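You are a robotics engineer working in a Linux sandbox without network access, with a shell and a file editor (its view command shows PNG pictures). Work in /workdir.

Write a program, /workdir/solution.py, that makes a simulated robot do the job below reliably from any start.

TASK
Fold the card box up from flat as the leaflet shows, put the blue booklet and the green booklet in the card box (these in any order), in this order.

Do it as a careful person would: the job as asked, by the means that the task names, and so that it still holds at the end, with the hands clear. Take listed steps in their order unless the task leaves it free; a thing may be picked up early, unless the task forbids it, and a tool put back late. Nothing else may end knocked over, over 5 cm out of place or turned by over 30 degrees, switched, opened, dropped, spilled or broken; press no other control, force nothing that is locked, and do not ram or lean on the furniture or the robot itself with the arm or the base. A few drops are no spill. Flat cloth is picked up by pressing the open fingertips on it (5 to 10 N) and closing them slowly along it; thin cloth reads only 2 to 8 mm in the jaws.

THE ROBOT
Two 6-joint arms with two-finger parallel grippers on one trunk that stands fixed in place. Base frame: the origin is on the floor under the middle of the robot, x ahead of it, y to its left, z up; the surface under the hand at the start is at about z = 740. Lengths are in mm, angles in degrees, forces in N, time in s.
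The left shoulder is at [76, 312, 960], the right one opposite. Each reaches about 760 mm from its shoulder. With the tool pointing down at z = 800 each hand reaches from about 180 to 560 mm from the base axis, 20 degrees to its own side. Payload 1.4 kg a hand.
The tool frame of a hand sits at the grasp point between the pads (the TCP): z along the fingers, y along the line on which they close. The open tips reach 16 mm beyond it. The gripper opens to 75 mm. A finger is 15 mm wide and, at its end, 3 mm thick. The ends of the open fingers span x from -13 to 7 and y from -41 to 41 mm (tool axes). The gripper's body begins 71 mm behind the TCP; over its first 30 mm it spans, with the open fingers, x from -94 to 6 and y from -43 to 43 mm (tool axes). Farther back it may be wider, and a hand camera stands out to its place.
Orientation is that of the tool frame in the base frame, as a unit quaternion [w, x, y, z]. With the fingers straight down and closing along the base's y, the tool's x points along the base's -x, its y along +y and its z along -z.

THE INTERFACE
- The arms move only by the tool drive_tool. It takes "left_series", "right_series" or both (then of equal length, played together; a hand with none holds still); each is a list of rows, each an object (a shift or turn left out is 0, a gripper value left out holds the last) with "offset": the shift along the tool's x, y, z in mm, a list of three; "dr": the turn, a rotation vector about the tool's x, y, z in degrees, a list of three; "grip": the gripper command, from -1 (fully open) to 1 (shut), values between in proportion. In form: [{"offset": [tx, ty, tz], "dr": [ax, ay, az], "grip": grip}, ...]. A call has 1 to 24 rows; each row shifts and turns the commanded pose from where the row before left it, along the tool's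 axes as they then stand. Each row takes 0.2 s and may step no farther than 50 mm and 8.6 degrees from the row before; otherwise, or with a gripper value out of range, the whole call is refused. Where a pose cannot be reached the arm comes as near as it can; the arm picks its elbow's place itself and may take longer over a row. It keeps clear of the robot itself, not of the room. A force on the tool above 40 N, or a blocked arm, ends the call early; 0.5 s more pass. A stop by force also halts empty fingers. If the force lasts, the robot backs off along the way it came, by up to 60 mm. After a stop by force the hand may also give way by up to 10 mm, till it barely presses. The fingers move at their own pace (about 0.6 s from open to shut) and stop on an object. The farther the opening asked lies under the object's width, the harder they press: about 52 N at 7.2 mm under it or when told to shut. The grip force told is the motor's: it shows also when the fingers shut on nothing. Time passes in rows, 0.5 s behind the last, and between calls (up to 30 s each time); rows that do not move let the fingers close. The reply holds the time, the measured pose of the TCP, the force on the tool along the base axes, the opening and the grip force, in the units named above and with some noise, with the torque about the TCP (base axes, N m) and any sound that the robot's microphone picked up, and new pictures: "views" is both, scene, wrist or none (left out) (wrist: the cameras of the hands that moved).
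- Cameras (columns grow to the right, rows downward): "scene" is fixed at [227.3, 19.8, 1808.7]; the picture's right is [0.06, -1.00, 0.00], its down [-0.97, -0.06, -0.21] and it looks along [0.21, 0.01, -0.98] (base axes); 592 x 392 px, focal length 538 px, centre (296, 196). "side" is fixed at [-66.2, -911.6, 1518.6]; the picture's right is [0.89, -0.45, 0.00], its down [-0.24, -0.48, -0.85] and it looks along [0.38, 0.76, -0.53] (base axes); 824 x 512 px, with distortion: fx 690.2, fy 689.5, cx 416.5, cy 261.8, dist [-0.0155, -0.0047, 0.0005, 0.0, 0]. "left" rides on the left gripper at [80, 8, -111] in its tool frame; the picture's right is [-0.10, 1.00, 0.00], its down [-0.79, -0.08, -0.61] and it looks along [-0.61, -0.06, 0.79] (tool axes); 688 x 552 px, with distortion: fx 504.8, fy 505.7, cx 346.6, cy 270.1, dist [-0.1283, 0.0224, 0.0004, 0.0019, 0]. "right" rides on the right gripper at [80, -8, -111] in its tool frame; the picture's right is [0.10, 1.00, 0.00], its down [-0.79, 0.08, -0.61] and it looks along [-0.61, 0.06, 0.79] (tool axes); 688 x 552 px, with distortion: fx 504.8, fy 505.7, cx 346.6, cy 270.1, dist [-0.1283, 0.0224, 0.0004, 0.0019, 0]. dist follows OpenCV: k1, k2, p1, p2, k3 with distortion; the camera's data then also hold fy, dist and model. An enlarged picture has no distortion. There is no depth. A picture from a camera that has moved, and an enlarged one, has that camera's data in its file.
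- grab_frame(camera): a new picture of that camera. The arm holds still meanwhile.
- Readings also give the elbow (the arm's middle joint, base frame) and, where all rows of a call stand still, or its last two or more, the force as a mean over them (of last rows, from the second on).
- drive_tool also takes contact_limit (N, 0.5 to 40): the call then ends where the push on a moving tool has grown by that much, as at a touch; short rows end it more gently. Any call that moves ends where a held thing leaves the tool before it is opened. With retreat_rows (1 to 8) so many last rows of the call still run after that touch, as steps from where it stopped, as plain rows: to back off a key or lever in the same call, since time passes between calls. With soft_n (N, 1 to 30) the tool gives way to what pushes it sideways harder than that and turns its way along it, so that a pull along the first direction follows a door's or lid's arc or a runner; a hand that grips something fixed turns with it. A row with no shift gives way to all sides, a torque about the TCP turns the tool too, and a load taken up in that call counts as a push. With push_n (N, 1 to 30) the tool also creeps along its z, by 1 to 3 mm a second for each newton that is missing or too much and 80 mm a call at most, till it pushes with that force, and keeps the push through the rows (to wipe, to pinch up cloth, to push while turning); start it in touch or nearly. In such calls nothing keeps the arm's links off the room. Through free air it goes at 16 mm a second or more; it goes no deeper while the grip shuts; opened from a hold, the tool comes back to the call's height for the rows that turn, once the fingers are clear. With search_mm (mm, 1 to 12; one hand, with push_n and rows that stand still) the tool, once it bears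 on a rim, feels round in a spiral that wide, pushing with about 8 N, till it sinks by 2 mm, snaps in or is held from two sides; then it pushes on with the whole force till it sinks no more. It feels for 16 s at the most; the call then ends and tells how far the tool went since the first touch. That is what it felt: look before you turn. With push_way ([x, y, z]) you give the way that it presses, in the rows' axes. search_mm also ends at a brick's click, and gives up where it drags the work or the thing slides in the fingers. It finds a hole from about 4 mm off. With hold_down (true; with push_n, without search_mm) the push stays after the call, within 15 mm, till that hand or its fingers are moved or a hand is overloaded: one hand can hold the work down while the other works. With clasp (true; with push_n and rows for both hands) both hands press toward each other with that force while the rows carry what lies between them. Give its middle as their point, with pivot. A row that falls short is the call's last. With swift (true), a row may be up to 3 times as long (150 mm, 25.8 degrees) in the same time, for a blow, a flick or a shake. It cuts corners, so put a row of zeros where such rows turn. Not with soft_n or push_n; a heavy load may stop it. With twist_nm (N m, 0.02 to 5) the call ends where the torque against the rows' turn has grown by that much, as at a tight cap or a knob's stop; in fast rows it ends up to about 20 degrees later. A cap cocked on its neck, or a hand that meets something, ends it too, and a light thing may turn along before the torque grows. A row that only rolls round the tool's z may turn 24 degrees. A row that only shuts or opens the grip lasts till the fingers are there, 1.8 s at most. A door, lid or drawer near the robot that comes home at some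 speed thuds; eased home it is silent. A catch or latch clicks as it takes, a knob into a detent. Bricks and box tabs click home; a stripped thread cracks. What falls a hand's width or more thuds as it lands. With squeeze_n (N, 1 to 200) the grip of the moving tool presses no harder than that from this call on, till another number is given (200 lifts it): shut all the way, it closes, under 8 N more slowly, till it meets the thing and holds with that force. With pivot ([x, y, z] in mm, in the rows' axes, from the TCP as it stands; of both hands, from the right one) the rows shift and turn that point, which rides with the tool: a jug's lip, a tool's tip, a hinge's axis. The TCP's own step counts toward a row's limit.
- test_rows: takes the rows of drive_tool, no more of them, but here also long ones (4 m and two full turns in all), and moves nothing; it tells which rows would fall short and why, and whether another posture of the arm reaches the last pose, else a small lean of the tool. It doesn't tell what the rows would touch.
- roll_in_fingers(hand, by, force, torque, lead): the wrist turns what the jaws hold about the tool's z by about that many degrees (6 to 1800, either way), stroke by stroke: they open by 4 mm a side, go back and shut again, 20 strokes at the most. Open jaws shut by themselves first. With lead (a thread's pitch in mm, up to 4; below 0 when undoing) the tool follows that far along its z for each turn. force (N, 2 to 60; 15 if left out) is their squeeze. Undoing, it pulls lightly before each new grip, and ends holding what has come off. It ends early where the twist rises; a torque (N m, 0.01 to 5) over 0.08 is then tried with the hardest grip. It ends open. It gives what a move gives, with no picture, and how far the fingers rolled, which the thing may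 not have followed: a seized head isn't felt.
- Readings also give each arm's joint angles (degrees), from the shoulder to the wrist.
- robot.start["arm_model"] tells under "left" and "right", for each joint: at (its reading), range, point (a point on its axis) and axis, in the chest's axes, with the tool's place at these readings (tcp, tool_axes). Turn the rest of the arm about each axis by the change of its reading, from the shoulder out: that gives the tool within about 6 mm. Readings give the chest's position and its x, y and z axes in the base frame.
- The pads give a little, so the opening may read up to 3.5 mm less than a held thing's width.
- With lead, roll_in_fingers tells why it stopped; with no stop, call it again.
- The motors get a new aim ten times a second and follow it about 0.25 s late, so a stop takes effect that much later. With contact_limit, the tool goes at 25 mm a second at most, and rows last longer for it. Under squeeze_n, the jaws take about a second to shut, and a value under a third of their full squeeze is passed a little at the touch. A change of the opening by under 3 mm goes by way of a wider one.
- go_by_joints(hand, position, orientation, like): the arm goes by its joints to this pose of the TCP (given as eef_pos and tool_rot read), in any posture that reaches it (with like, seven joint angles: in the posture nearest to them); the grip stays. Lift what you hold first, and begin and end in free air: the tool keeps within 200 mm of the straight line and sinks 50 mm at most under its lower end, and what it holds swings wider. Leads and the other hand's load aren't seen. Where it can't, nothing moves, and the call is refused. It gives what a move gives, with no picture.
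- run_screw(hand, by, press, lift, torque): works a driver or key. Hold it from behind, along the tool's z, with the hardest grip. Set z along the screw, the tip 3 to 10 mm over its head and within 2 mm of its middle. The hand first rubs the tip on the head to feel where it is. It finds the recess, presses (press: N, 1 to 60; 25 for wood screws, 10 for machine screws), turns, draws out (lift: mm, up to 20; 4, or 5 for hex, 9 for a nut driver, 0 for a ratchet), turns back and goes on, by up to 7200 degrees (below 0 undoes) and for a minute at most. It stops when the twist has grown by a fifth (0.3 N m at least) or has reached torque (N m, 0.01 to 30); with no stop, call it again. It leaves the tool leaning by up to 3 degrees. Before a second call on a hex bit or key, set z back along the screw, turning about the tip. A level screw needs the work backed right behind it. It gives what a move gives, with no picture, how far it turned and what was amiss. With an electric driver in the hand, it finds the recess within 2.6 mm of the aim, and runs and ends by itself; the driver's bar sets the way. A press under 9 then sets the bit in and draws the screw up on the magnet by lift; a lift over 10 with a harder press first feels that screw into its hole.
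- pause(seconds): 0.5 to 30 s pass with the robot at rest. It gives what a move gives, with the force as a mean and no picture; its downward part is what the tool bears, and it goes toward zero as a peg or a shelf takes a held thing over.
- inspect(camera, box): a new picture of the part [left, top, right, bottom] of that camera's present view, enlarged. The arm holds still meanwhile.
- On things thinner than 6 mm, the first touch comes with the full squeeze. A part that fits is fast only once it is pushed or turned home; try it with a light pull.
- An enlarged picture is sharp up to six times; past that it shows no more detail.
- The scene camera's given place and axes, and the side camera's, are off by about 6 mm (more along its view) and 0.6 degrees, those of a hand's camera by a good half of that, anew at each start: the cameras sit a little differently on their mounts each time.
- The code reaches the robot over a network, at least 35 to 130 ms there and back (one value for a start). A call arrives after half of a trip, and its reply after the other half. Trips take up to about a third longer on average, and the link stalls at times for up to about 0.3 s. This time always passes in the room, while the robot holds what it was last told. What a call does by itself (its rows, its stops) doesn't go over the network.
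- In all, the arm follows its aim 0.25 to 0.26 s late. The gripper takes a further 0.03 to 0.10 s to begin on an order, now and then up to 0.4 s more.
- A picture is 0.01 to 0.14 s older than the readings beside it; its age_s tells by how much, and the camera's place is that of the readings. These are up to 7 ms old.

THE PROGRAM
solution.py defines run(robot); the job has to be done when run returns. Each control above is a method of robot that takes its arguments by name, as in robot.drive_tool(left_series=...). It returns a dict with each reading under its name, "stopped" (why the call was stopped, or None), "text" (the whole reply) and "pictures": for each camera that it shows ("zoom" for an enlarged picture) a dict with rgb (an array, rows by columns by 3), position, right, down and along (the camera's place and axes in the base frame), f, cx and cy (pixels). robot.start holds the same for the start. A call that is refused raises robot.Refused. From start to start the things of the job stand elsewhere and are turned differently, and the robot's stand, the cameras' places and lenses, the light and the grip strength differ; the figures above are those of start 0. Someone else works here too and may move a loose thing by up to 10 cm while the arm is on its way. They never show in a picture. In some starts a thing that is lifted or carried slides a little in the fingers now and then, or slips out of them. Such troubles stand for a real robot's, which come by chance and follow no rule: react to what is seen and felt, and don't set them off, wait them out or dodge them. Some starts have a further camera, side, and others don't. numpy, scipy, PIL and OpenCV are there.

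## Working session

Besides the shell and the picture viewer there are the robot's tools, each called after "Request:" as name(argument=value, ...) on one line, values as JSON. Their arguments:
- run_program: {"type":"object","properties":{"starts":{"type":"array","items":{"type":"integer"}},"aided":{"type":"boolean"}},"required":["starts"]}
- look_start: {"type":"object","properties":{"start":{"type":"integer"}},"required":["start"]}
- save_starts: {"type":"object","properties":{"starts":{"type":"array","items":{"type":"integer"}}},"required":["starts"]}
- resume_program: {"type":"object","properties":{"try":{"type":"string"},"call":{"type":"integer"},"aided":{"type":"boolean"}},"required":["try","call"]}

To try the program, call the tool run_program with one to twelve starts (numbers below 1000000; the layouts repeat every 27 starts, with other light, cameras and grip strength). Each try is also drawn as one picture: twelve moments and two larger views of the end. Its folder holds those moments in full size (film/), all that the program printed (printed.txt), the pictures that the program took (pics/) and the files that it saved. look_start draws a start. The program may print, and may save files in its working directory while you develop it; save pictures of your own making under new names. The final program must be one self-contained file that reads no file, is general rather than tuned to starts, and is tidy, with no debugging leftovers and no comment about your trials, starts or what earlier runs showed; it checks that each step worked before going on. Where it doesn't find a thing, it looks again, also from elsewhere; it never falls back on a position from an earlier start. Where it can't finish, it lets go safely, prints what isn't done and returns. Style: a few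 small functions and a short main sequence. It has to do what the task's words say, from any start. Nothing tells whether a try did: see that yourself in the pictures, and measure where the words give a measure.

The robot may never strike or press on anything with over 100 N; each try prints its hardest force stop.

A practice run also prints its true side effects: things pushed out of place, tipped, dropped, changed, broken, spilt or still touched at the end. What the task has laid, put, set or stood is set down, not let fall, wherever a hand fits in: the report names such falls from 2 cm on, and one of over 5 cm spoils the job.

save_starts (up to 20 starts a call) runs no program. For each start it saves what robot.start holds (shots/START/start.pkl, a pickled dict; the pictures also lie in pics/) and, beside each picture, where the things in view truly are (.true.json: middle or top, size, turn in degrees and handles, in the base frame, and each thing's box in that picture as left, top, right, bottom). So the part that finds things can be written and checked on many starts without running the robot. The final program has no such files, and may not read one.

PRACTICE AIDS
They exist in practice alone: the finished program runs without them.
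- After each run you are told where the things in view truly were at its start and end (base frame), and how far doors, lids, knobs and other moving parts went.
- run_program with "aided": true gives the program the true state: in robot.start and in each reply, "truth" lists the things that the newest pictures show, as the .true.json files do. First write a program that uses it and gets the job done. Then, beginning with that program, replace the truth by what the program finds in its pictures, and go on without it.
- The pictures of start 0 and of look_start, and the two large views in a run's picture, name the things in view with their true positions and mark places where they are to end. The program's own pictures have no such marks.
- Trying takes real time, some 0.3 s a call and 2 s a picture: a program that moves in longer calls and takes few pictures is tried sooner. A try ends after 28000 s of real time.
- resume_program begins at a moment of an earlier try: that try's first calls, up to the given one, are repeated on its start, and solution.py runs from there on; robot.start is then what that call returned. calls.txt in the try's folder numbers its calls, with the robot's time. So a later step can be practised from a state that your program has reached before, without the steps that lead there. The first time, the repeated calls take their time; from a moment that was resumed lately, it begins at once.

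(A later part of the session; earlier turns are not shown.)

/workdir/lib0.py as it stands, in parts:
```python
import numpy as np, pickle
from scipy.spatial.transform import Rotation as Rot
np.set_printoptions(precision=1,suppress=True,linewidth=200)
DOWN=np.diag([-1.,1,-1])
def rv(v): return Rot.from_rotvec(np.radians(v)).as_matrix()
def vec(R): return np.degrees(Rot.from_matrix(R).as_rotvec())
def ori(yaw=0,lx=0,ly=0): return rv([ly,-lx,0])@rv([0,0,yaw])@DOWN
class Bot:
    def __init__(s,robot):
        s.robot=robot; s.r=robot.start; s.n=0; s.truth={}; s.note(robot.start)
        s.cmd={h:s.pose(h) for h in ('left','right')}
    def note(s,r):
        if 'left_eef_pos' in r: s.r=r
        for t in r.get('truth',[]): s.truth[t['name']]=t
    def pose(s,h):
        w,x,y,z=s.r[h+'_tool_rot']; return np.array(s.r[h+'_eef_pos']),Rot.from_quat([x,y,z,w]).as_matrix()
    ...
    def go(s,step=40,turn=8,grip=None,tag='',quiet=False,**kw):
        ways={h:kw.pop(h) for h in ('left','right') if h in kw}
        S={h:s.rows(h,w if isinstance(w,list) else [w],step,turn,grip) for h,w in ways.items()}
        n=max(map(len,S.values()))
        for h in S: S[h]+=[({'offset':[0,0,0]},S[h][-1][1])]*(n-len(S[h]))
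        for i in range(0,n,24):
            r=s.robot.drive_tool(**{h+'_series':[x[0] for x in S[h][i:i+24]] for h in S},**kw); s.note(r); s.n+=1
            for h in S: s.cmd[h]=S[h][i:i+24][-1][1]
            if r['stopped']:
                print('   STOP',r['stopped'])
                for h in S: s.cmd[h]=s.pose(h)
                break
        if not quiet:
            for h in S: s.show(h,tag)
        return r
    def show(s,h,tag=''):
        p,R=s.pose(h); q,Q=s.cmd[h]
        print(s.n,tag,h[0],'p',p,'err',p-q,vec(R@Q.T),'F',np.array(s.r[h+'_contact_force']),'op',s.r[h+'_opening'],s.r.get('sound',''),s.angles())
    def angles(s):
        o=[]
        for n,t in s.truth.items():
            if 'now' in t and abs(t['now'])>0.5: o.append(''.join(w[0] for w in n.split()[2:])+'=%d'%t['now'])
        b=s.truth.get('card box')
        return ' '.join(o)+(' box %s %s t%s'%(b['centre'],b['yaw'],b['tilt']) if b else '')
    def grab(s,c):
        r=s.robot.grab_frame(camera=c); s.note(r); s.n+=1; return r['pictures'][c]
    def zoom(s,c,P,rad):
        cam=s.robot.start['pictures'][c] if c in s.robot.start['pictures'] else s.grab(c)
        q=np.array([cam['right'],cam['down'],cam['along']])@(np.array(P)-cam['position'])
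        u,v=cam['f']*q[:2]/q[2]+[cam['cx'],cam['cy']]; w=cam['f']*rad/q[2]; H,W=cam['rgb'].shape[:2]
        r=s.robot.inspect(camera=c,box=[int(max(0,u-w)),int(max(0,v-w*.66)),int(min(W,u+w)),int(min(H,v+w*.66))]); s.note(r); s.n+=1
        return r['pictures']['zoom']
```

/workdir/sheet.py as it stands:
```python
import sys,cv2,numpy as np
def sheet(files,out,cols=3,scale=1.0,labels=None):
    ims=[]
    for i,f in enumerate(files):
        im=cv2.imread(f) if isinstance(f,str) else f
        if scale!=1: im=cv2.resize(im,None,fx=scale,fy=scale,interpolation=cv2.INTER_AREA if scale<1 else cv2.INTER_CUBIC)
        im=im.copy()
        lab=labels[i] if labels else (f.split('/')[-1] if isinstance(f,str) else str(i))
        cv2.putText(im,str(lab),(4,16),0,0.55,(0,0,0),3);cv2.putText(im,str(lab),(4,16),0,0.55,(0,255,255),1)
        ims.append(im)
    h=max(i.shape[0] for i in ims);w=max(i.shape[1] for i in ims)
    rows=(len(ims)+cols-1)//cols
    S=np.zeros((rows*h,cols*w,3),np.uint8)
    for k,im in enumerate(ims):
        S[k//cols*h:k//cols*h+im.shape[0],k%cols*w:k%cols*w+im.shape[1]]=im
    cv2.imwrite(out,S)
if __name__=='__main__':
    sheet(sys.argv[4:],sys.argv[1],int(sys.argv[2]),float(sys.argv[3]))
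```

View /workdir/view/a.png

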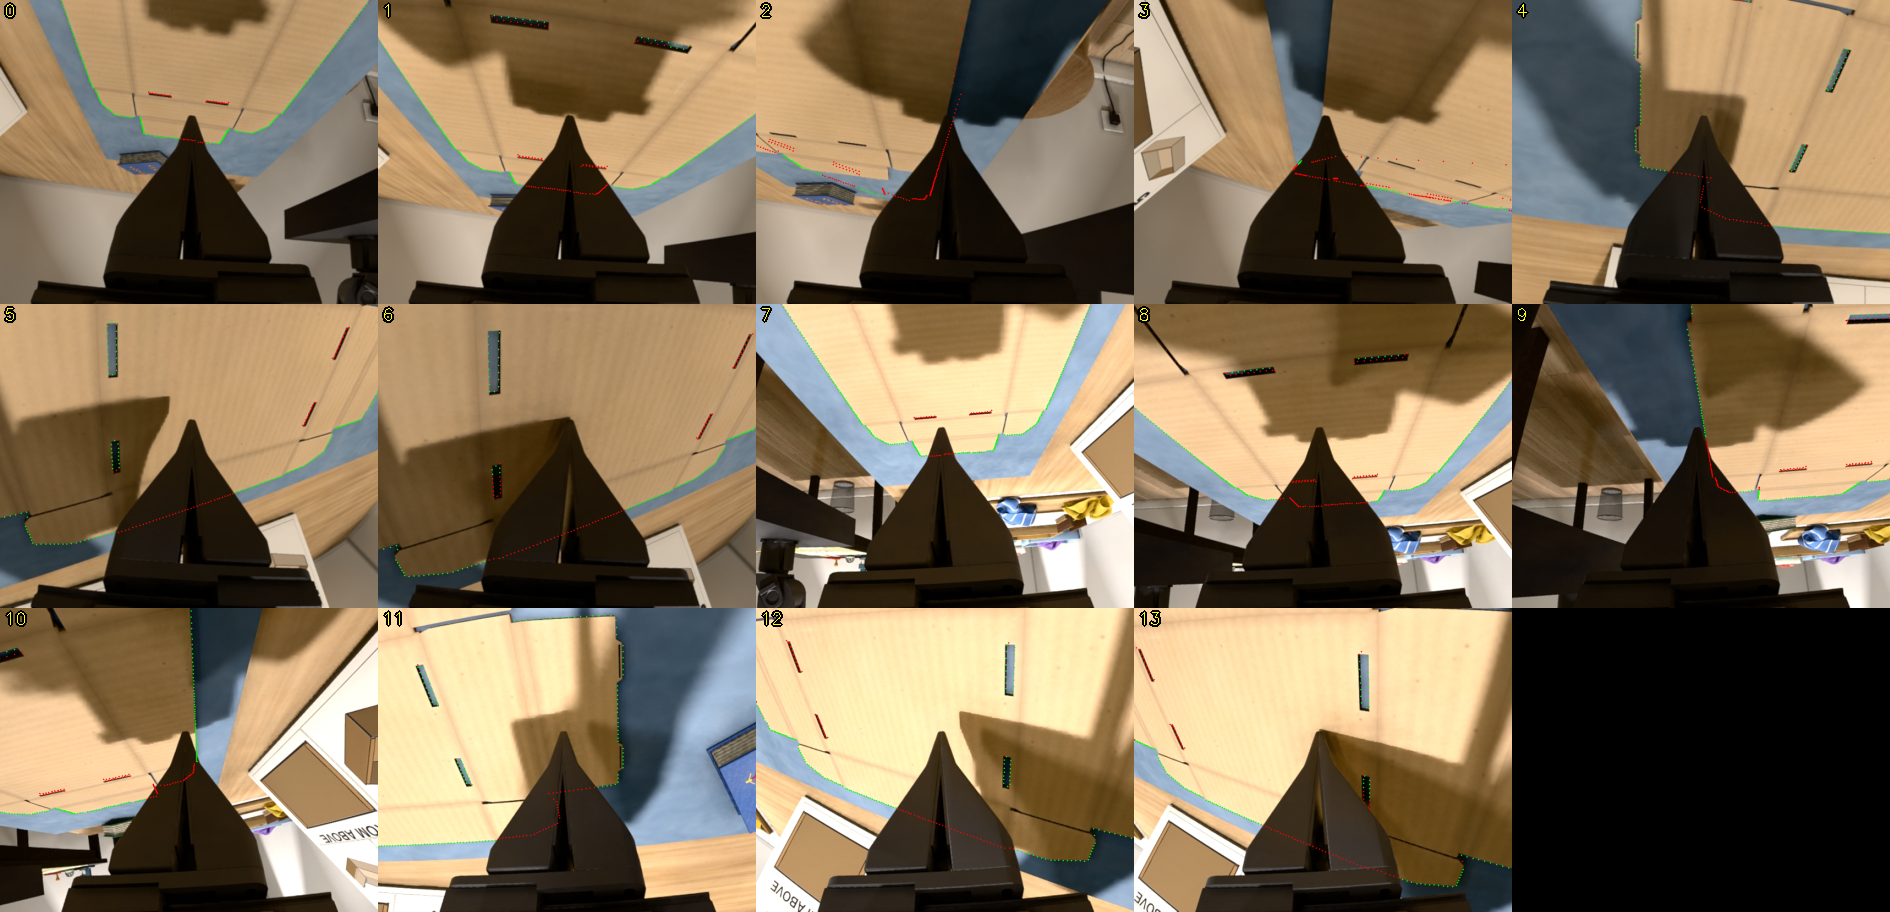

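```bash
cd /workdir; python3 - <<'E'
s=open('lib0.py').read()
s=s.replace("""                print('   STOP',r['stopped'])
                for h in S: s.cmd[h]=s.pose(h)
""","""                print('   STOP',r['stopped'][:90])
                k=int(re.search(r'row (\\d+)',r['stopped']).group(1))-1+i
                for h in S:
                    a,A=S[h][k-1][1] if k else c0[h]; e=S[h][k][1][0]-a
                    t=np.clip((s.pose(h)[0]-a)@e/(e@e+1e-9),-5,1)
                    s.cmd[h]=(a+t*e,A) if 'on the row' in r['stopped'] else s.pose(h)
""").replace("import numpy as np, pickle","import numpy as np, pickle, re").replace("        n=max(map(len,S.values()))","        n=max(map(len,S.values())); c0=dict(s.cmd)")
s=s.replace("s.r.get('sound',''),","[v for k,v in s.r.items() if 'sound' in k or 'heard' in k] or '',")
s+='''    def hold(s,h,n=8):
        R=s.cmd[h][1]
        r=s.robot.drive_tool(**{h+'_series':[{'offset':[0,0,0]}]*3},push_n=n,push_way=(R.T@[0,0,-1]).tolist(),hold_down=True); s.note(r); s.n+=1
        s.show(h,'hold'); print(r['stopped'],r['text'].split('chest axes')[1][50:])
    def touch(s,h,d=(0,0,-40),lim=5):
        return s.go(**{h:(s.cmd[h][0]+d,None)},contact_limit=lim,step=4,tag='touch')
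'''
open('lib0.py','w').write(s)
E
cat > e2.py <<'E'
def run(robot):
    b=Bot(robot); c=np.array(b.truth['card box']['centre']); c[2]=752
    b.go(left=(c+[20,60,120],ori(-90,0,-35)),right=(c+[-80,-60,140],ori(90,15,25)),grip=1)
    b.go(left=(c+[20,55,35],None)); b.touch('left'); b.hold('left')
    R=ori(90,15,25); tip=np.array([5,37.5*np.sign(R[0,1])*-1,16])
    at=lambda q,R=R: (c+q-R@tip,R)
    b.go(right=at(np.array([-120,-40,20])),grip=-1); b.touch('right')
    z0=(b.pose('right')[0]+R@tip-c)[2]; print('z0',z0)
    b.grab('right')
    for x in (-114,-111,-108,-106):
        b.go(right=at(np.array([x,-40,z0-1])),tag='in %d'%x); print(b.pose('right')[0]+R@tip-c)
    b.grab('right')
    for a in (5,10,15,25,40,60):
        r=45
        b.go(right=at(np.array([-61.5-r*np.cos(np.radians(a)),-40,z0+r*np.sin(np.radians(a))])),tag='arc %d'%a,step=5); print(b.pose('right')[0]+R@tip-c)
    b.grab('right'); b.grab('left')
    b.zoom('side',c,200)
    b.show('left')
E
cat lib0.py e2.py > solution.py
```

```text
(no output)
```

Request:
run_program(starts=[2], aided=true)

```text
start 2: the program ran to its end; ended at 20 s after 21 calls; force stops 0; side effects: order box is still touched; picture: runs/005_start2/film.png
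truly, at the start (base frame, mm): card box middle [416.0, 18.0, 753.0], turned -90.0 degrees; blue booklet middle [472.0, 320.0, 763.0], turned -59.0 degrees; card box inside top [420.0, 18.0, 755.0], turned -90.0 degrees; green booklet middle [397.0, -329.0, 762.0], turned 54.0 degrees; card box right front ear middle [332.0, -100.0, 753.0], turned to 0.0 degrees (shut 90.0, open 0.0); card box left front ear middle [331.0, 134.0, 753.0], turned to 0.0 degrees (shut 90.0, open 0.0); card box right outer wall middle [417.0, -100.0, 753.0], turned to 0.0 degrees (shut 90.0, open 0.0); card box right wall top middle [417.0, -127.0, 753.0], turned to 0.0 degrees (shut 90.0, open 0.0); card box front wall middle [330.0, 17.0, 753.0], turned to -0.0 degrees (shut 90.0, open 0.0); card box left outer wall middle [415.0, 135.0, 753.0], turned to 0.0 degrees (shut 90.0, open 0.0); card box left wall top middle [415.0, 163.0, 753.0], turned to 0.0 degrees (shut 90.0, open 0.0); card box right inner wall middle [417.0, -154.0, 753.0], turned to 0.0 degrees (shut 90.0, open 0.0); card box left inner wall middle [415.0, 189.0, 753.0], turned to 0.0 degrees (shut 90.0, open 0.0); blue work board middle [406.0, 18.0, 746.0], turned -90.0 degrees; card box right back ear middle [501.0, -99.0, 753.0], turned to 0.0 degrees (shut 90.0, open 0.0); card box left back ear middle [500.0, 135.0, 753.0], turned to 0.0 degrees (shut 90.0, open 0.0)
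truly, at the end (base frame, mm): card box middle [417.0, 16.0, 753.0], turned -90.0 degrees; blue booklet middle [472.0, 320.0, 763.0], turned -59.0 degrees; card box inside top [421.0, 16.0, 755.0], turned -90.0 degrees; green booklet middle [397.0, -329.0, 762.0], turned 54.0 degrees; card box left outer wall middle [416.0, 134.0, 753.0], turned to 0.0 degrees (shut 90.0, open 0.0); blue work board middle [406.0, 18.0, 746.0], turned -90.0 degrees; card box front wall middle [331.0, 16.0, 753.0], turned to 0.0 degrees (shut 90.0, open 0.0); card box left back ear middle [501.0, 134.0, 753.0], turned to 0.0 degrees (shut 90.0, open 0.0); card box left wall top middle [416.0, 161.0, 754.0], turned to -0.0 degrees (shut 90.0, open 0.0); card box back wall middle [503.0, 17.0, 753.0], turned to 0.0 degrees (shut 90.0, open 0.0); card box right front ear middle [333.0, -101.0, 753.0], turned to -0.0 degrees (shut 90.0, open 0.0); card box right outer wall middle [418.0, -101.0, 753.0], turned to 0.0 degrees (shut 90.0, open 0.0); card box left inner wall middle [416.0, 188.0, 754.0], turned to -0.0 degrees (shut 90.0, open 0.0); card box left front ear middle [332.0, 133.0, 753.0], turned to 0.0 degrees (shut 90.0, open 0.0); card box right wall top middle [418.0, -128.0, 753.0], turned to -0.0 degrees (shut 90.0, open 0.0); card box right inner wall middle [418.0, -155.0, 753.0], turned to -0.0 degrees (shut 90.0, open 0.0)
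truly, parts that move: card box right front ear turns from 90 (shut) to 0 (open) degrees: 0 at the start, 0 to 0 on the way, -0 at the end; card box left front ear turns from 90 (shut) to 0 (open) degrees: 0 at the start, 0 to 0 on the way, 0 at the end; card box right outer wall turns from 90 (shut) to 0 (open) degrees: 0 at the start, 0 to 0 on the way, 0 at the end; card box right wall top turns from 90 (shut) to 0 (open) degrees: 0 at the start, 0 to 0 on the way, -0 at the end; card box front wall turns from 90 (shut) to 0 (open) degrees: -0 at the start, -0 to -0 on the way, 0 at the end; card box left outer wall turns from 90 (shut) to 0 (open) degrees: 0 at the start, 0 to 0 on the way, 0 at the end; card box left wall top turns from 90 (shut) to 0 (open) degrees: 0 at the start, 0 to 0 on the way, -0 at the end; card box right inner wall turns from 90 (shut) to 0 (open) degrees: 0 at the start, 0 to 0 on the way, -0 at the end
 1.6] op 0.1   box [416.0, 18.0, 753.0] -90.0 t0
   STOP stopped in row 7 (left hand): the force on the tool changed by as much as was asked; the c
3 touch l p [437.9  74.1 773.8] err [1.9 1.1 0. ] [-0.2 -0.6  0.2] F [ 1.9 -0.1  0.8] op 0.1   box [416.0, 18.0, 753.0] -90.0 t0
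4 hold l p [438.   73.7 772.6] err [ 2.   0.7 -1.2] [-0.1 -0.4  0.3] F [-3.   0.8  5.4] op 0.1   box [416.0, 17.0, 753.0] -90.0 t0
None 0.0, 1.0]]
5  r p [329.4 -25.6 797.3] err [ 1.4  0.6 -0.2] [-0.1  0.1 -0.3] F [0.9 0.4 2.3] op 75.1   box [416.0, 17.0, 753.0] -90.0 t0
   STOP stopped in row 8 (right hand): the force on the tool changed by as much as was asked; the 
6 touch r p [329.2 -27.5 777.6] err [ 1.2 -1.3  0. ] [-0.1  0.1 -0.4] F [0.9 1.3 0.6] op 74.7   box [416.0, 17.0, 753.0] -90.0 t0
z0 0.1390990131851595
8 in -114 r p [331.7 -27.8 777.5] err [-2.3 -1.6  0.9] [ 0.   0.3 -0.4] F [-1.1 -1.2  1.1] op 74.8   box [416.0, 17.0, 753.0] -90.0 t0
[-116.3  -41.6    0. ]
9 in -111 r p [334.9 -28.7 777.2] err [-2.1 -2.5  0.6] [ 0.2  0.4 -0.3] F [-0.5 -1.   1.7] op 74.8   box [417.0, 17.0, 753.0] -90.0 t0
[-113.1  -42.5   -0.3]
10 in -108 r p [337.7 -28.5 777. ] err [-2.3 -2.3  0.4] [ 0.1  0.3 -0.3] F [-2.8 -2.   1.4] op 74.8   box [417.0, 17.0, 753.0] -90.0 t0
[-110.3  -42.3   -0.5]
11 in -106 r p [339.  -27.9 777.3] err [-3.  -1.7  0.7] [ 0.1  0.5 -0.2] F [-1.6 -1.2  1.3] op 74.8   box [417.0, 17.0, 753.0] -90.0 t0
[-109.   -41.7   -0.2]
13 arc 5 r p [339.  -29.3 778.2] err [-2.6 -3.1 -3.3] [ 0.   0.6 -0.2] F [ 0.9  1.9 -2.5] op 74.8   box [417.0, 17.0, 753.0] -90.0 t0
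[-109.   -43.1    0.7]
14 arc 10 r p [339.6 -28.6 782.1] err [-2.5 -2.4 -3.3] [-0.2  0.6 -0.2] F [ 0.  -0.3 -0.9] op 74.8   box [417.0, 17.0, 753.0] -90.0 t0
[-108.4  -42.4    4.6]
15 arc 15 r p [340.3 -28.1 785.7] err [-2.7 -1.9 -3.5] [-0.1  0.5 -0.2] F [0.4 0.2 0. ] op 74.8   box [417.0, 17.0, 753.0] -90.0 t0
[-107.7  -41.9    8.2]
16 arc 25 r p [344.6 -29.8 793.3] err [-1.1 -3.6 -3.3] [-0.2  0.5 -0.3] F [-0.6 -0.3 -1. ] op 74.8   box [417.0, 17.0, 753.0] -90.0 t0
[-103.4  -43.6   15.8]
17 arc 40 r p [351.1 -30.4 803.8] err [-0.9 -4.2 -2.7] [-0.5  0.3 -0.3] F [-0.1  0.6 -2.8] op 74.8   box [417.0, 16.0, 753.0] -90.0 t0
[-96.9 -44.2  26.3]
18 arc 60 r p [364.4 -28.2 815.2] err [ 0.4 -2.  -1.4] [-0.2  0.  -0.4] F [-2.1 -0.7  0.4] op 74.8   box [417.0, 16.0, 753.0] -90.0 t0
[-83.6 -42.   37.7]
21  l p [438.6  72.8 772. ] err [ 2.6 -0.2 -1.8] [-0.9 -0.   0.5] F [-2.3  2.9  8.3] op 0.1   box [417.0, 16.0, 753.0] -90.0 t0
```

```bash
cd /workdir; cat > last.sh <<'E'
#!/bin/bash
# usage: last.sh [cols scale]  -> prints log, makes sheet of pics
d=$(ls -d runs/* | tail -1); echo $d; cut -c1-220 $d/printed.txt
f=$(ls $d/pics/*.png | grep -v /000_ | sort); [ -n "$f" ] && python3 sheet.py view/a.png ${1:-4} ${2:-0.6} $f
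E
chmod +x last.sh; ./last.sh 3 0.7
```

```text
runs/005_start2
1  l p [435.   80.3 873. ] err [-1.   2.3  1. ] [ 0.1 -0.3  0.2] F [-2.6 -0.2 -0.5] op 0.1   box [416.0, 18.0, 753.0] -90.0 t0
1  r p [337.2 -43.7 890.3] err [ 1.2 -1.7 -1.7] [-0.3  0.1 -0.2] F [ 1.   0.6 -0.7] op 0.0   box [416.0, 18.0, 753.0] -90.0 t0
2  l p [439.2  74.9 790.4] err [3.2 1.9 3.4] [-0.1 -0.6  0.1] F [-2.6  1.5  1.6] op 0.1   box [416.0, 18.0, 753.0] -90.0 t0
   STOP stopped in row 7 (left hand): the force on the tool changed by as much as was asked; the c
3 touch l p [437.9  74.1 773.8] err [1.9 1.1 0. ] [-0.2 -0.6  0.2] F [ 1.9 -0.1  0.8] op 0.1   box [416.0, 18.0, 753.0] -90.0 t0
4 hold l p [438.   73.7 772.6] err [ 2.   0.7 -1.2] [-0.1 -0.4  0.3] F [-3.   0.8  5.4] op 0.1   box [416.0, 17.0, 753.0] -90.0 t0
None 0.0, 1.0]]
5  r p [329.4 -25.6 797.3] err [ 1.4  0.6 -0.2] [-0.1  0.1 -0.3] F [0.9 0.4 2.3] op 75.1   box [416.0, 17.0, 753.0] -90.0 t0
   STOP stopped in row 8 (right hand): the force on the tool changed by as much as was asked; the 
6 touch r p [329.2 -27.5 777.6] err [ 1.2 -1.3  0. ] [-0.1  0.1 -0.4] F [0.9 1.3 0.6] op 74.7   box [416.0, 17.0, 753.0] -90.0 t0
z0 0.1390990131851595
8 in -114 r p [331.7 -27.8 777.5] err [-2.3 -1.6  0.9] [ 0.   0.3 -0.4] F [-1.1 -1.2  1.1] op 74.8   box [416.0, 17.0, 753.0] -90.0 t0
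[-116.3  -41.6    0. ]
9 in -111 r p [334.9 -28.7 777.2] err [-2.1 -2.5  0.6] [ 0.2  0.4 -0.3] F [-0.5 -1.   1.7] op 74.8   box [417.0, 17.0, 753.0] -90.0 t0
[-113.1  -42.5   -0.3]
10 in -108 r p [337.7 -28.5 777. ] err [-2.3 -2.3  0.4] [ 0.1  0.3 -0.3] F [-2.8 -2.   1.4] op 74.8   box [417.0, 17.0, 753.0] -90.0 t0
[-110.3  -42.3   -0.5]
11 in -106 r p [339.  -27.9 777.3] err [-3.  -1.7  0.7] [ 0.1  0.5 -0.2] F [-1.6 -1.2  1.3] op 74.8   box [417.0, 17.0, 753.0] -90.0 t0
[-109.   -41.7   -0.2]
13 arc 5 r p [339.  -29.3 778.2] err [-2.6 -3.1 -3.3] [ 0.   0.6 -0.2] F [ 0.9  1.9 -2.5] op 74.8   box [417.0, 17.0, 753.0] -90.0 t0
[-109.   -43.1    0.7]
14 arc 10 r p [339.6 -28.6 782.1] err [-2.5 -2.4 -3.3] [-0.2  0.6 -0.2] F [ 0.  -0.3 -0.9] op 74.8   box [417.0, 17.0, 753.0] -90.0 t0
[-108.4  -42.4    4.6]
15 arc 15 r p [340.3 -28.1 785.7] err [-2.7 -1.9 -3.5] [-0.1  0.5 -0.2] F [0.4 0.2 0. ] op 74.8   box [417.0, 17.0, 753.0] -90.0 t0
[-107.7  -41.9    8.2]
16 arc 25 r p [344.6 -29.8 793.3] err [-1.1 -3.6 -3.3] [-0.2  0.5 -0.3] F [-0.6 -0.3 -1. ] op 74.8   box [417.0, 17.0, 753.0] -90.0 t0
[-103.4  -43.6   15.8]
17 arc 40 r p [351.1 -30.4 803.8] err [-0.9 -4.2 -2.7] [-0.5  0.3 -0.3] F [-0.1  0.6 -2.8] op 74.8   box [417.0, 16.0, 753.0] -90.0 t0
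[-96.9 -44.2  26.3]
18 arc 60 r p [364.4 -28.2 815.2] err [ 0.4 -2.  -1.4] [-0.2  0.  -0.4] F [-2.1 -0.7  0.4] op 74.8   box [417.0, 16.0, 753.0] -90.0 t0
[-83.6 -42.   37.7]
21  l p [438.6  72.8 772. ] err [ 2.6 -0.2 -1.8] [-0.9 -0.   0.5] F [-2.3  2.9  8.3] op 0.1   box [417.0, 16.0, 753.0] -90.0 t0
```

View /workdir/view/a.png

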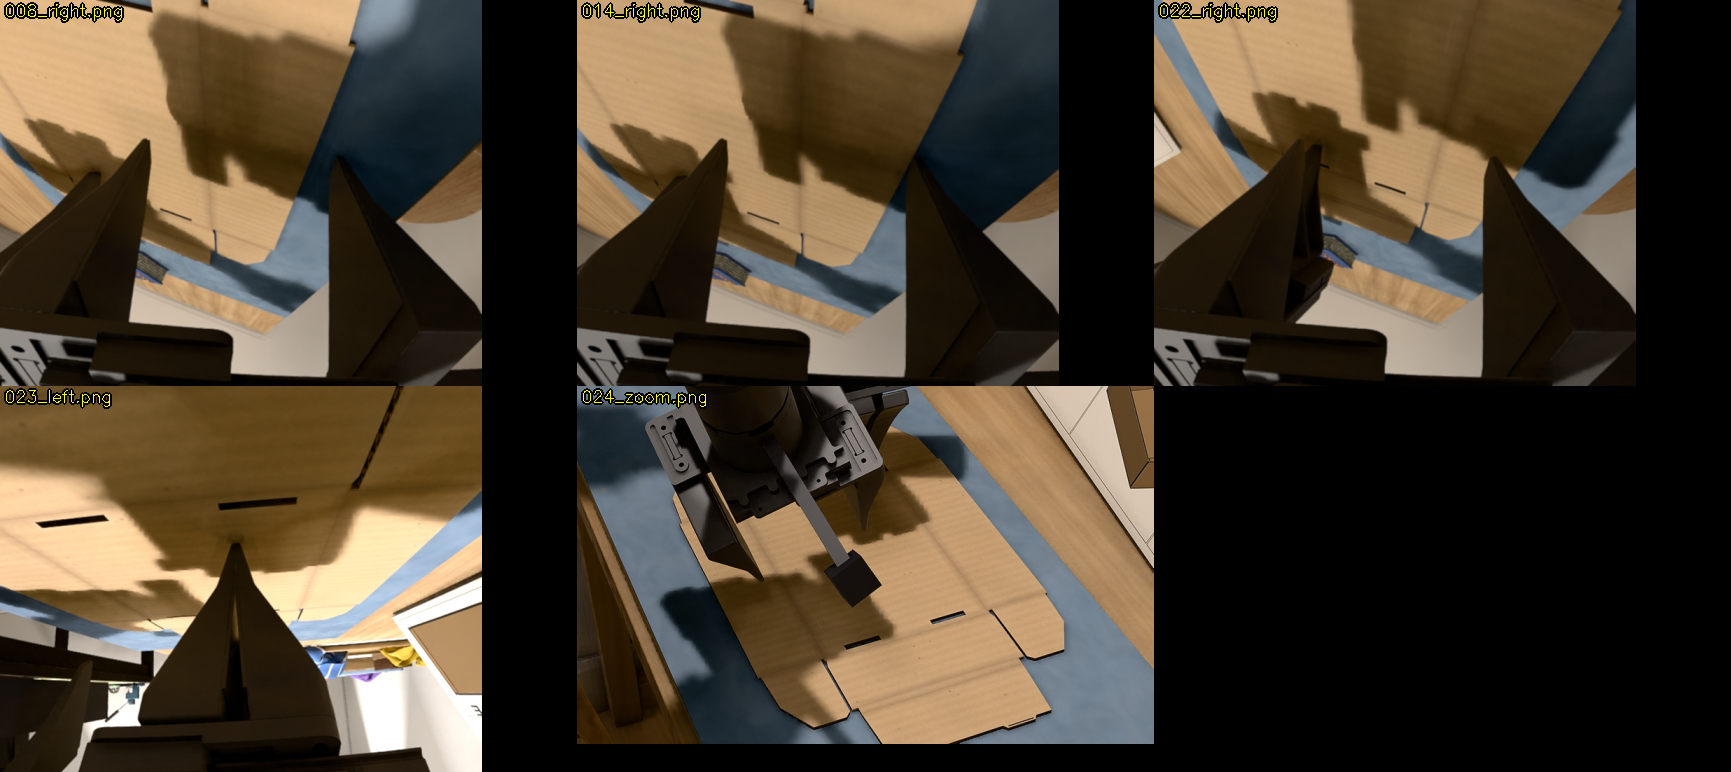

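```bash
cd /workdir; python3 - <<'E'
s=open('lib0.py').read()
s=s.replace("DOWN=np.diag","_f=open('log.txt','w')\ndef print(*a): _f.write(' '.join(map(str,a))+'\\n'); _f.flush()\nDOWN=np.diag",1)
s=s.replace("print('   STOP',r['stopped'][:90])","print('   STOP',r['stopped'][11:60]) if 'as was asked' not in r['stopped'] else 0")
s=s.replace("""print(s.n,tag,h[0],'p',p,'err',p-q,vec(R@Q.T),'F',np.array(s.r[h+'_contact_force']),'op',s.r[h+'_opening'],""","""print(s.n,tag,h[0],(p+R@s.tip[h]-s.c).round(),'e',(p-q).round(),'F',np.array(s.r[h+'_contact_force']).round(),'op',round(s.r[h+'_opening']),""")
s=s.replace("s.cmd={h:s.pose(h) for h in ('left','right')}","s.cmd={h:s.pose(h) for h in ('left','right')}; s.tip={h:np.array([0,0,16.]) for h in s.cmd}; s.c=np.array(s.truth['card box']['centre'][:2]+[752.])")
s=s.replace("""(' box %s %s t%s'%(b['centre'],b['yaw'],b['tilt']) if b else '')""","""' box %d %d %d y%d t%d'%(*(np.array(b['centre'])-s.c),b['yaw']+90,b['tilt'])""")
s=s.replace("; print(r['stopped'],r['text'].split('chest axes')[1][50:])","")
s+='''    def at(s,h,q,R=None):
        R=s.cmd[h][1] if R is None else R
        return s.c+q-R@s.tip[h],R
    def to(s,h,*qs,R=None,**kw):
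        return s.go(**{h:[s.at(h,np.array(q,float),R) for q in qs]},**kw)
    def where(s,h):
        p,R=s.pose(h); return p+R@s.tip[h]-s.c
'''
s=s.replace("np.set_printoptions(precision=1,suppress=True,linewidth=200)","np.set_printoptions(linewidth=200,formatter={'float':lambda x:'%g'%(round(x,1)+0)})")
open('lib0.py','w').write(s)
E
sed -i 's#cut -c1-220 $d/printed.txt#cut -c1-220 $d/log.txt; tail -5 $d/printed.txt#' last.sh
cat > e2.py <<'E'
def run(robot):
    b=Bot(robot); c=b.c
    b.go(left=(c+[20,60,120],ori(-90,0,-35)),right=(c+[-80,-60,140],ori(90,15,25)),grip=1,quiet=True)
    b.go(left=(c+[20,55,35],None),quiet=True); b.touch('left'); b.hold('left',14)
    for lx,deep in ((15,10),(35,10),(5,10),(15,18)):
        print('----',lx,deep)
        R=ori(90,lx,25); b.tip['right']=np.array([5,37.5*np.sign(R[0,1])*-1,16])
        b.to('right',[-125,-40,60],[-118,-40,12],R=R,grip=-1,quiet=True); b.touch('right')
        z0=b.where('right')[2]
        b.to('right',[-110+deep,-40,z0-2],tag='in',step=5)
        for a in (8,16,30,50):
            r=48-deep
            b.to('right',[-61.5-r*np.cos(np.radians(a)),-40,z0+48*np.sin(np.radians(a))],tag='arc %d'%a,step=5)
        if b.truth['card box front wall']['now']>20: break
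        b.to('right',[-125,-40,60],quiet=True)
    b.grab('right'); b.grab('left')
    b.zoom('side',c,200)
    b.show('left')
E
cat lib0.py e2.py > solution.py
```

```text
(no output)
```

Request:
run_program(starts=[2], aided=true)

```text
start 2: the program ran to its end; ended at 47 s after 39 calls; force stops 0; side effects: order box is still touched; picture: runs/006_start2/film.png
truly, at the start (base frame, mm): card box middle [416.0, 18.0, 753.0], turned -90.0 degrees; blue booklet middle [472.0, 320.0, 763.0], turned -59.0 degrees; card box inside top [420.0, 18.0, 755.0], turned -90.0 degrees; green booklet middle [397.0, -329.0, 762.0], turned 54.0 degrees; card box right front ear middle [332.0, -100.0, 753.0], turned to 0.0 degrees (shut 90.0, open 0.0); card box left front ear middle [331.0, 134.0, 753.0], turned to 0.0 degrees (shut 90.0, open 0.0); card box right outer wall middle [417.0, -100.0, 753.0], turned to 0.0 degrees (shut 90.0, open 0.0); card box right wall top middle [417.0, -127.0, 753.0], turned to 0.0 degrees (shut 90.0, open 0.0); card box front wall middle [330.0, 17.0, 753.0], turned to -0.0 degrees (shut 90.0, open 0.0); card box left outer wall middle [415.0, 135.0, 753.0], turned to 0.0 degrees (shut 90.0, open 0.0); card box left wall top middle [415.0, 163.0, 753.0], turned to 0.0 degrees (shut 90.0, open 0.0); card box right inner wall middle [417.0, -154.0, 753.0], turned to 0.0 degrees (shut 90.0, open 0.0); card box left inner wall middle [415.0, 189.0, 753.0], turned to 0.0 degrees (shut 90.0, open 0.0); blue work board middle [406.0, 18.0, 746.0], turned -90.0 degrees; card box right back ear middle [501.0, -99.0, 753.0], turned to 0.0 degrees (shut 90.0, open 0.0); card box left back ear middle [500.0, 135.0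, 753.0], turned to 0.0 degrees (shut 90.0, open 0.0)
truly, at the end (base frame, mm): card box middle [425.0, 11.0, 753.0], turned -88.0 degrees; blue booklet middle [472.0, 320.0, 763.0], turned -59.0 degrees; card box inside top [429.0, 11.0, 755.0], turned -88.0 degrees; green booklet middle [397.0, -329.0, 762.0], turned 54.0 degrees; card box left outer wall middle [421.0, 128.0, 753.0], turned to 0.0 degrees (shut 90.0, open 0.0); blue work board middle [406.0, 17.0, 746.0], turned -90.0 degrees; card box left back ear middle [505.0, 130.0, 754.0], turned to 0.0 degrees (shut 90.0, open 0.0); card box left wall top middle [420.0, 156.0, 754.0], turned to -0.0 degrees (shut 90.0, open 0.0); card box back wall middle [510.0, 14.0, 754.0], turned to 0.1 degrees (shut 90.0, open 0.0); card box front wall middle [339.0, 8.0, 754.0], turned to 0.0 degrees (shut 90.0, open 0.0); card box left inner wall middle [419.0, 182.0, 754.0], turned to -0.0 degrees (shut 90.0, open 0.0); card box right front ear middle [344.0, -109.0, 754.0], turned to 0.0 degrees (shut 90.0, open 0.0); card box left front ear middle [336.0, 125.0, 754.0], turned to 0.0 degrees (shut 90.0, open 0.0); card box right outer wall middle [429.0, -107.0, 753.0], turned to 0.0 degrees (shut 90.0, open 0.0); card box right wall top middle [430.0, -134.0, 754.0], turned to -0.0 degrees (shut 90.0, open 0.0); card box right back ear middle [513.0, -103.0, 754.0], turned to 0.0 degrees (shut 90.0, open 0.0)
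truly, parts that move: card box right front ear turns from 90 (shut) to 0 (open) degrees: 0 at the start, 0 to 0 on the way, 0 at the end; card box left front ear turns from 90 (shut) to 0 (open) degrees: 0 at the start, 0 to 0 on the way, 0 at the end; card box right outer wall turns from 90 (shut) to 0 (open) degrees: 0 at the start, 0 to 0.1 on the way, 0 at the end; card box right wall top turns from 90 (shut) to 0 (open) degrees: 0 at the start, 0 to 0 on the way, -0 at the end; card box front wall turns from 90 (shut) to 0 (open) degrees: -0 at the start, -0 to 0.2 on the way, 0 at the end; card box left outer wall turns from 90 (shut) to 0 (open) degrees: 0 at the start, 0 to 0 on the way, 0 at the end; card box left wall top turns from 90 (shut) to 0 (open) degrees: 0 at the start, 0 to 0 on the way, -0 at the end; card box right inner wall turns from 90 (shut) to 0 (open) degrees: 0 at the start, 0 to 0 on the way, -0 at the end
```

```bash
cd /workdir; ./last.sh 3 0.6
```

```text
runs/006_start2
3 touch l [22 47 9] e [2 1 0] F [2 0 1] op 0   box 0 0 1 y0 t0
4 hold l [22 46 7] e [2 0 -2] F [-3 2 8] op 0   box 0 -1 1 y0 t0
---- 15 10
6 touch r [-118 -41 0] e [0 -1 0] F [-2 -1 2] op 75   box 1 -2 1 y0 t0
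7 in r [-105 -40 0] e [-5 0 1] F [-1 2 1] op 75   box 4 -3 1 y1 t0
8 arc 8 r [-104 -43 2] e [-5 -3 -6] F [-1 -1 -1] op 75   box 5 -4 1 y1 t0
9 arc 16 r [-100 -41 10] e [-2 -1 -4] F [0 0 0] op 75   box 5 -4 1 y1 t0
10 arc 30 r [-97 -42 21] e [-2 -2 -4] F [-1 0 0] op 75   box 5 -4 1 y1 t0
11 arc 50 r [-87 -43 33] e [-1 -3 -4] F [0 0 -4] op 75   box 5 -4 1 y1 t0
---- 35 10
14 touch r [-117 -43 -1] e [1 -3 0] F [-1 1 1] op 75   box 5 -4 1 y1 t0
15 in r [-102 -42 -1] e [-2 -2 2] F [-3 -3 4] op 75   box 6 -5 1 y1 t0
16 arc 8 r [-100 -44 3] e [-1 -4 -3] F [0 0 -2] op 75   box 6 -5 1 y1 t0
17 arc 16 r [-99 -43 10] e [0 -2 -2] F [0 -1 -2] op 75   box 6 -5 1 y1 t0
18 arc 30 r [-96 -44 21] e [-1 -4 -2] F [0 0 -2] op 75   box 6 -5 1 y1 t0
19 arc 50 r [-86 -43 33] e [0 -3 -3] F [1 2 -2] op 75   box 6 -5 1 y1 t0
---- 5 10
22 touch r [-116 -43 1] e [2 -3 0] F [1 0 1] op 75   box 6 -6 1 y1 t0
23 in r [-105 -44 1] e [-4 -4 1] F [-5 -3 2] op 75   box 6 -6 1 y1 t0
24 arc 8 r [-102 -44 5] e [-3 -3 -4] F [-1 0 -1] op 75   box 7 -6 1 y1 t0
25 arc 16 r [-100 -43 11] e [-1 -2 -3] F [0 0 -1] op 75   box 7 -6 1 y1 t0
26 arc 30 r [-97 -43 22] e [-2 -2 -3] F [0 0 -1] op 75   box 7 -6 1 y1 t0
27 arc 50 r [-87 -44 35] e [-1 -4 -3] F [-1 0 -1] op 75   box 7 -6 1 y1 t0
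---- 15 18
30 touch r [-117 -42 0] e [1 -2 0] F [0 0 1] op 75   box 7 -6 1 y1 t0
31 in r [-100 -41 0] e [-8 -1 1] F [-2 0 2] op 75   box 8 -7 1 y2 t0
32 arc 8 r [-100 -43 1] e [-8 -3 -7] F [0 1 -1] op 75   box 8 -7 1 y2 t0
33 arc 16 r [-93 -42 10] e [-3 -2 -4] F [0 0 0] op 75   box 9 -7 1 y2 t0
34 arc 30 r [-89 -44 20] e [-2 -4 -4] F [-1 0 -1] op 75   box 9 -7 1 y2 t0
35 arc 50 r [-82 -44 33] e [-1 -4 -4] F [-1 0 -1] op 75   box 9 -7 1 y2 t0
39  l [29 40 7] e [9 -5 -3] F [-3 4 12] op 0   box 9 -7 1 y2 t0
```

```bash
cd /workdir; cat > e3.py <<'E'
def run(robot):
    b=Bot(robot); c=b.c
    b.go(left=(c+[20,60,120],ori(-90,0,-35)),right=(c+[-80,-100,140],ori(90,15,25)),grip=1,quiet=True)
    b.to('left',[20,20,20],quiet=True); b.touch('left'); z=b.where('left')[2]
    b.to('left',[20,20,z-6],tag='press')
    b.to('left',[-65,20,z-6],tag='drag',step=10)
    b.hold('left',12)
    b.c=np.array(b.truth['card box']['centre'][:2]+[752.]); print(b.c)
    R=ori(90,35,25); b.tip['right']=np.array([5,37.5*np.sign(R[0,1])*-1,16])
    b.to('right',[-130,-40,60],[-125,-40,-14],R=R,grip=-1,step=15)
    b.to('right',[-99,-40,-14],step=5)
    b.zoom('side',b.c,200)
    for a in (-8,0,8,16,30,45,60,75,90):
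        r=36
        b.to('right',[-61.5-r*np.cos(np.radians(a)),-40,r*np.sin(np.radians(a))],tag='arc %d'%a,step=5)
    b.grab('right')
    b.zoom('side',b.c,200)
    b.to('right',[-120,-40,36],step=10)
    b.show('left')
E
cat lib0.py e3.py > solution.py
```

```text
(no output)
```

Request:
run_program(starts=[2], aided=true)

```text
start 2: the program ran to its end; ended at 26 s after 21 calls; force stops 2, the hardest at 40 N; side effects: none; picture: runs/007_start2/film.png
truly, at the start (base frame, mm): card box middle [416.0, 18.0, 753.0], turned -90.0 degrees; blue booklet middle [472.0, 320.0, 763.0], turned -59.0 degrees; card box inside top [420.0, 18.0, 755.0], turned -90.0 degrees; green booklet middle [397.0, -329.0, 762.0], turned 54.0 degrees; card box right front ear middle [332.0, -100.0, 753.0], turned to 0.0 degrees (shut 90.0, open 0.0); card box left front ear middle [331.0, 134.0, 753.0], turned to 0.0 degrees (shut 90.0, open 0.0); card box right outer wall middle [417.0, -100.0, 753.0], turned to 0.0 degrees (shut 90.0, open 0.0); card box right wall top middle [417.0, -127.0, 753.0], turned to 0.0 degrees (shut 90.0, open 0.0); card box front wall middle [330.0, 17.0, 753.0], turned to -0.0 degrees (shut 90.0, open 0.0); card box left outer wall middle [415.0, 135.0, 753.0], turned to 0.0 degrees (shut 90.0, open 0.0); card box left wall top middle [415.0, 163.0, 753.0], turned to 0.0 degrees (shut 90.0, open 0.0); card box right inner wall middle [417.0, -154.0, 753.0], turned to 0.0 degrees (shut 90.0, open 0.0); card box left inner wall middle [415.0, 189.0, 753.0], turned to 0.0 degrees (shut 90.0, open 0.0); blue work board middle [406.0, 18.0, 746.0], turned -90.0 degrees; card box right back ear middle [501.0, -99.0,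 753.0], turned to 0.0 degrees (shut 90.0, open 0.0); card box left back ear middle [500.0, 135.0, 753.0], turned to 0.0 degrees (shut 90.0, open 0.0)
truly, at the end (base frame, mm): card box middle [407.0, 15.0, 753.0], turned -86.0 degrees; blue booklet middle [473.0, 320.0, 763.0], turned -59.0 degrees; card box inside top [411.0, 15.0, 755.0], turned -86.0 degrees; green booklet middle [397.0, -329.0, 762.0], turned 54.0 degrees; blue work board middle [407.0, 18.0, 746.0], turned -90.0 degrees; card box front wall middle [321.0, 9.0, 753.0], turned to -0.0 degrees (shut 90.0, open 0.0); card box left outer wall middle [399.0, 132.0, 754.0], turned to 0.0 degrees (shut 90.0, open 0.0); card box left front ear middle [315.0, 125.0, 754.0], turned to 0.0 degrees (shut 90.0, open 0.0); card box right front ear middle [330.0, -108.0, 753.0], turned to 0.0 degrees (shut 90.0, open 0.0); card box left wall top middle [397.0, 159.0, 754.0], turned to -0.0 degrees (shut 90.0, open 0.0); card box back wall middle [492.0, 20.0, 754.0], turned to 0.0 degrees (shut 90.0, open 0.0); card box left inner wall middle [395.0, 186.0, 754.0], turned to -0.0 degrees (shut 90.0, open 0.0); card box left back ear middle [483.0, 137.0, 754.0], turned to 0.0 degrees (shut 90.0, open 0.0); card box right outer wall middle [415.0, -103.0, 753.0], turned to 0.0 degrees (shut 90.0, open 0.0); card box right wall top middle [416.0, -130.0, 753.0], turned to -0.0 degrees (shut 90.0, open 0.0); card box right inner wall middle [418.0, -157.0, 753.0], turned to -0.0 degrees (shut 90.0, open 0.0)
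truly, parts that move: card box right front ear turns from 90 (shut) to 0 (open) degrees: 0 at the start, 0 to 0 on the way, 0 at the end; card box left front ear turns from 90 (shut) to 0 (open) degrees: 0 at the start, 0 to 0 on the way, 0 at the end; card box right outer wall turns from 90 (shut) to 0 (open) degrees: 0 at the start, 0 to 0 on the way, 0 at the end; card box right wall top turns from 90 (shut) to 0 (open) degrees: 0 at the start, 0 to 0 on the way, -0 at the end; card box front wall turns from 90 (shut) to 0 (open) degrees: -0 at the start, -0 to -0 on the way, -0 at the end; card box left outer wall turns from 90 (shut) to 0 (open) degrees: 0 at the start, 0 to 0 on the way, 0 at the end; card box left wall top turns from 90 (shut) to 0 (open) degrees: 0 at the start, 0 to 0 on the way, -0 at the end; card box right inner wall turns from 90 (shut) to 0 (open) degrees: 0 at the start, 0 to 0 on the way, -0 at the end
```

```bash
cd /workdir; ./last.sh 3 0.7
```

```text
runs/007_start2
3 touch l [22 20 9] e [2 1 0] F [1 0 1] op 0   box 0 0 1 y0 t0
4 press l [22 21 9] e [2 1 5] F [0 -1 2] op 0   box 0 -1 1 y0 t0
5 drag l [-51 15 9] e [13 -5 6] F [0 1 1] op 0   box -22 -4 1 y2 t0
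6 hold l [-51 15 8] e [13 -5 5] F [0 3 11] op 0   box -22 -4 1 y2 t0
[394 14 752]
   STOP row 11 (right hand): the force on the tool passed
7  r [-126 -39 -1] e [0 0 0] F [0 0 -1] op 75   box 1 -1 1 y2 t0
   STOP row 6 (right hand): the force on the tool passed 
8  r [-116 -34 -1] e [0 0 0] F [0 -1 0] op 75   box 1 0 1 y2 t0
10 arc -8 r [-94 -37 -1] e [2 3 4] F [-1 0 2] op 75   box 13 1 1 y4 t0
11 arc 0 r [-97 -40 -1] e [1 0 -1] F [1 1 -1] op 75   box 13 1 1 y4 t0
12 arc 8 r [-99 -41 2] e [-1 0 -3] F [0 -1 -3] op 75   box 13 1 1 y4 t0
13 arc 16 r [-98 -42 7] e [-1 -2 -3] F [1 1 -2] op 75   box 13 1 1 y4 t0
14 arc 30 r [-94 -41 16] e [-1 -1 -2] F [-1 0 -2] op 75   box 13 1 1 y4 t0
15 arc 45 r [-87 -43 23] e [0 -3 -2] F [-1 1 0] op 75   box 13 1 1 y4 t0
16 arc 60 r [-80 -43 29] e [-1 -3 -2] F [0 1 -1] op 75   box 13 1 1 y4 t0
17 arc 75 r [-71 -42 34] e [0 -1 -1] F [0 0 0] op 75   box 13 1 1 y4 t0
18 arc 90 r [-62 -40 37] e [0 0 1] F [-3 -2 0] op 75   box 13 1 1 y4 t0
21  r [-119 -42 36] e [1 -2 0] F [0 2 2] op 75   box 13 1 1 y4 t0
21  l [-28 19 10] e [14 -5 7] F [0 0 -1] op 0   box 13 1 1 y4 t0
```

View /workdir/view/a.png

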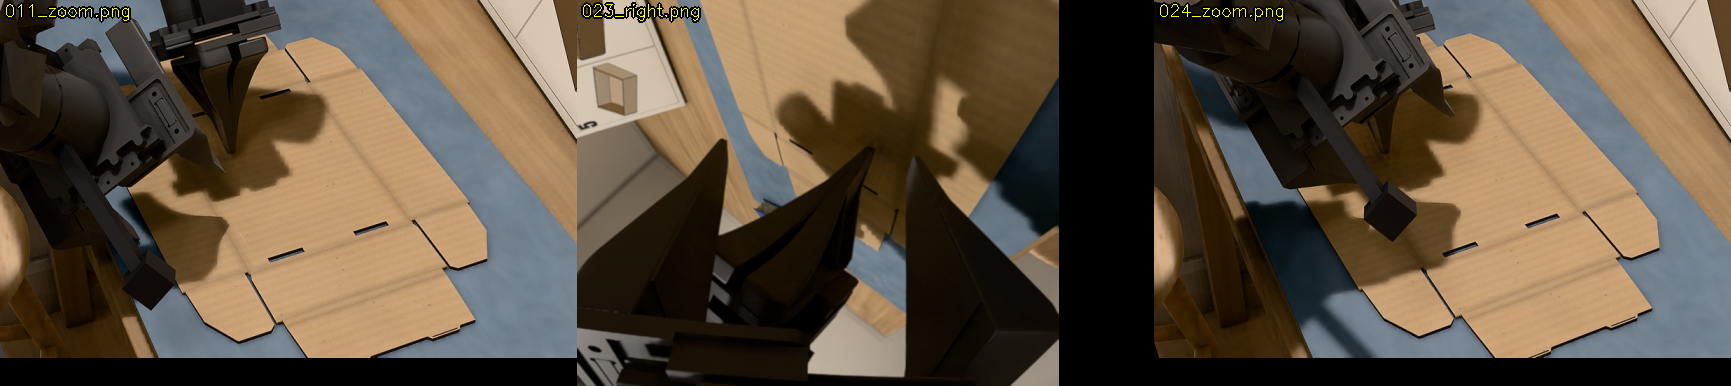

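```bash
cd /workdir; cat >> lib0.py <<'E'
    def push(s,h,d,n,way=(0,0,-1),step=8,tag='push',**kw):
        R=s.cmd[h][1]; way=np.array(way,float); way/=np.linalg.norm(way)
        r=s.go(**{h:[s.cmd[h]]*2+[(s.cmd[h][0]+d,None)]},push_n=n,push_way=(R.T@way).tolist(),step=step,tag=tag,**kw)
        if 'chest axes' in r['text'] and r['text'].split('chest axes')[1].count('\n'): print('   ',r['text'].split('chest axes')[1].split('\n',1)[1][:200])
        return r
    def recentre(s):
        s.c=np.array(s.truth['card box']['centre'][:2]+[752.])
E
cat > e4.py <<'E'
def run(robot):
    b=Bot(robot); c=b.c
    b.go(left=(c+[0,0,120],ori(0,0,0)),right=([300,-350,950],DOWN),grip=1,quiet=True)
    for o,g,n in (((0,0,0),1,8),((-90,0,-35),1,8),((0,0,-30),1,8),((0,0,0),-1,8),((0,0,-10),1,8),((0,0,0),1,18)):
        print('---',o,g,n)
        b.recentre()
        b.to('left',[0,0,40],[0,0,20],R=ori(*o),grip=g,quiet=True); b.touch('left')
        b.push('left',[0,0,0],n)
        b.push('left',[-40,0,0],n)
        b.push('left',[40,0,0],n)
        b.go(left=(b.cmd['left'][0]+[0,0,40],None),tag='up')
E
cat lib0.py e4.py > solution.py
```

```text
(no output)
```

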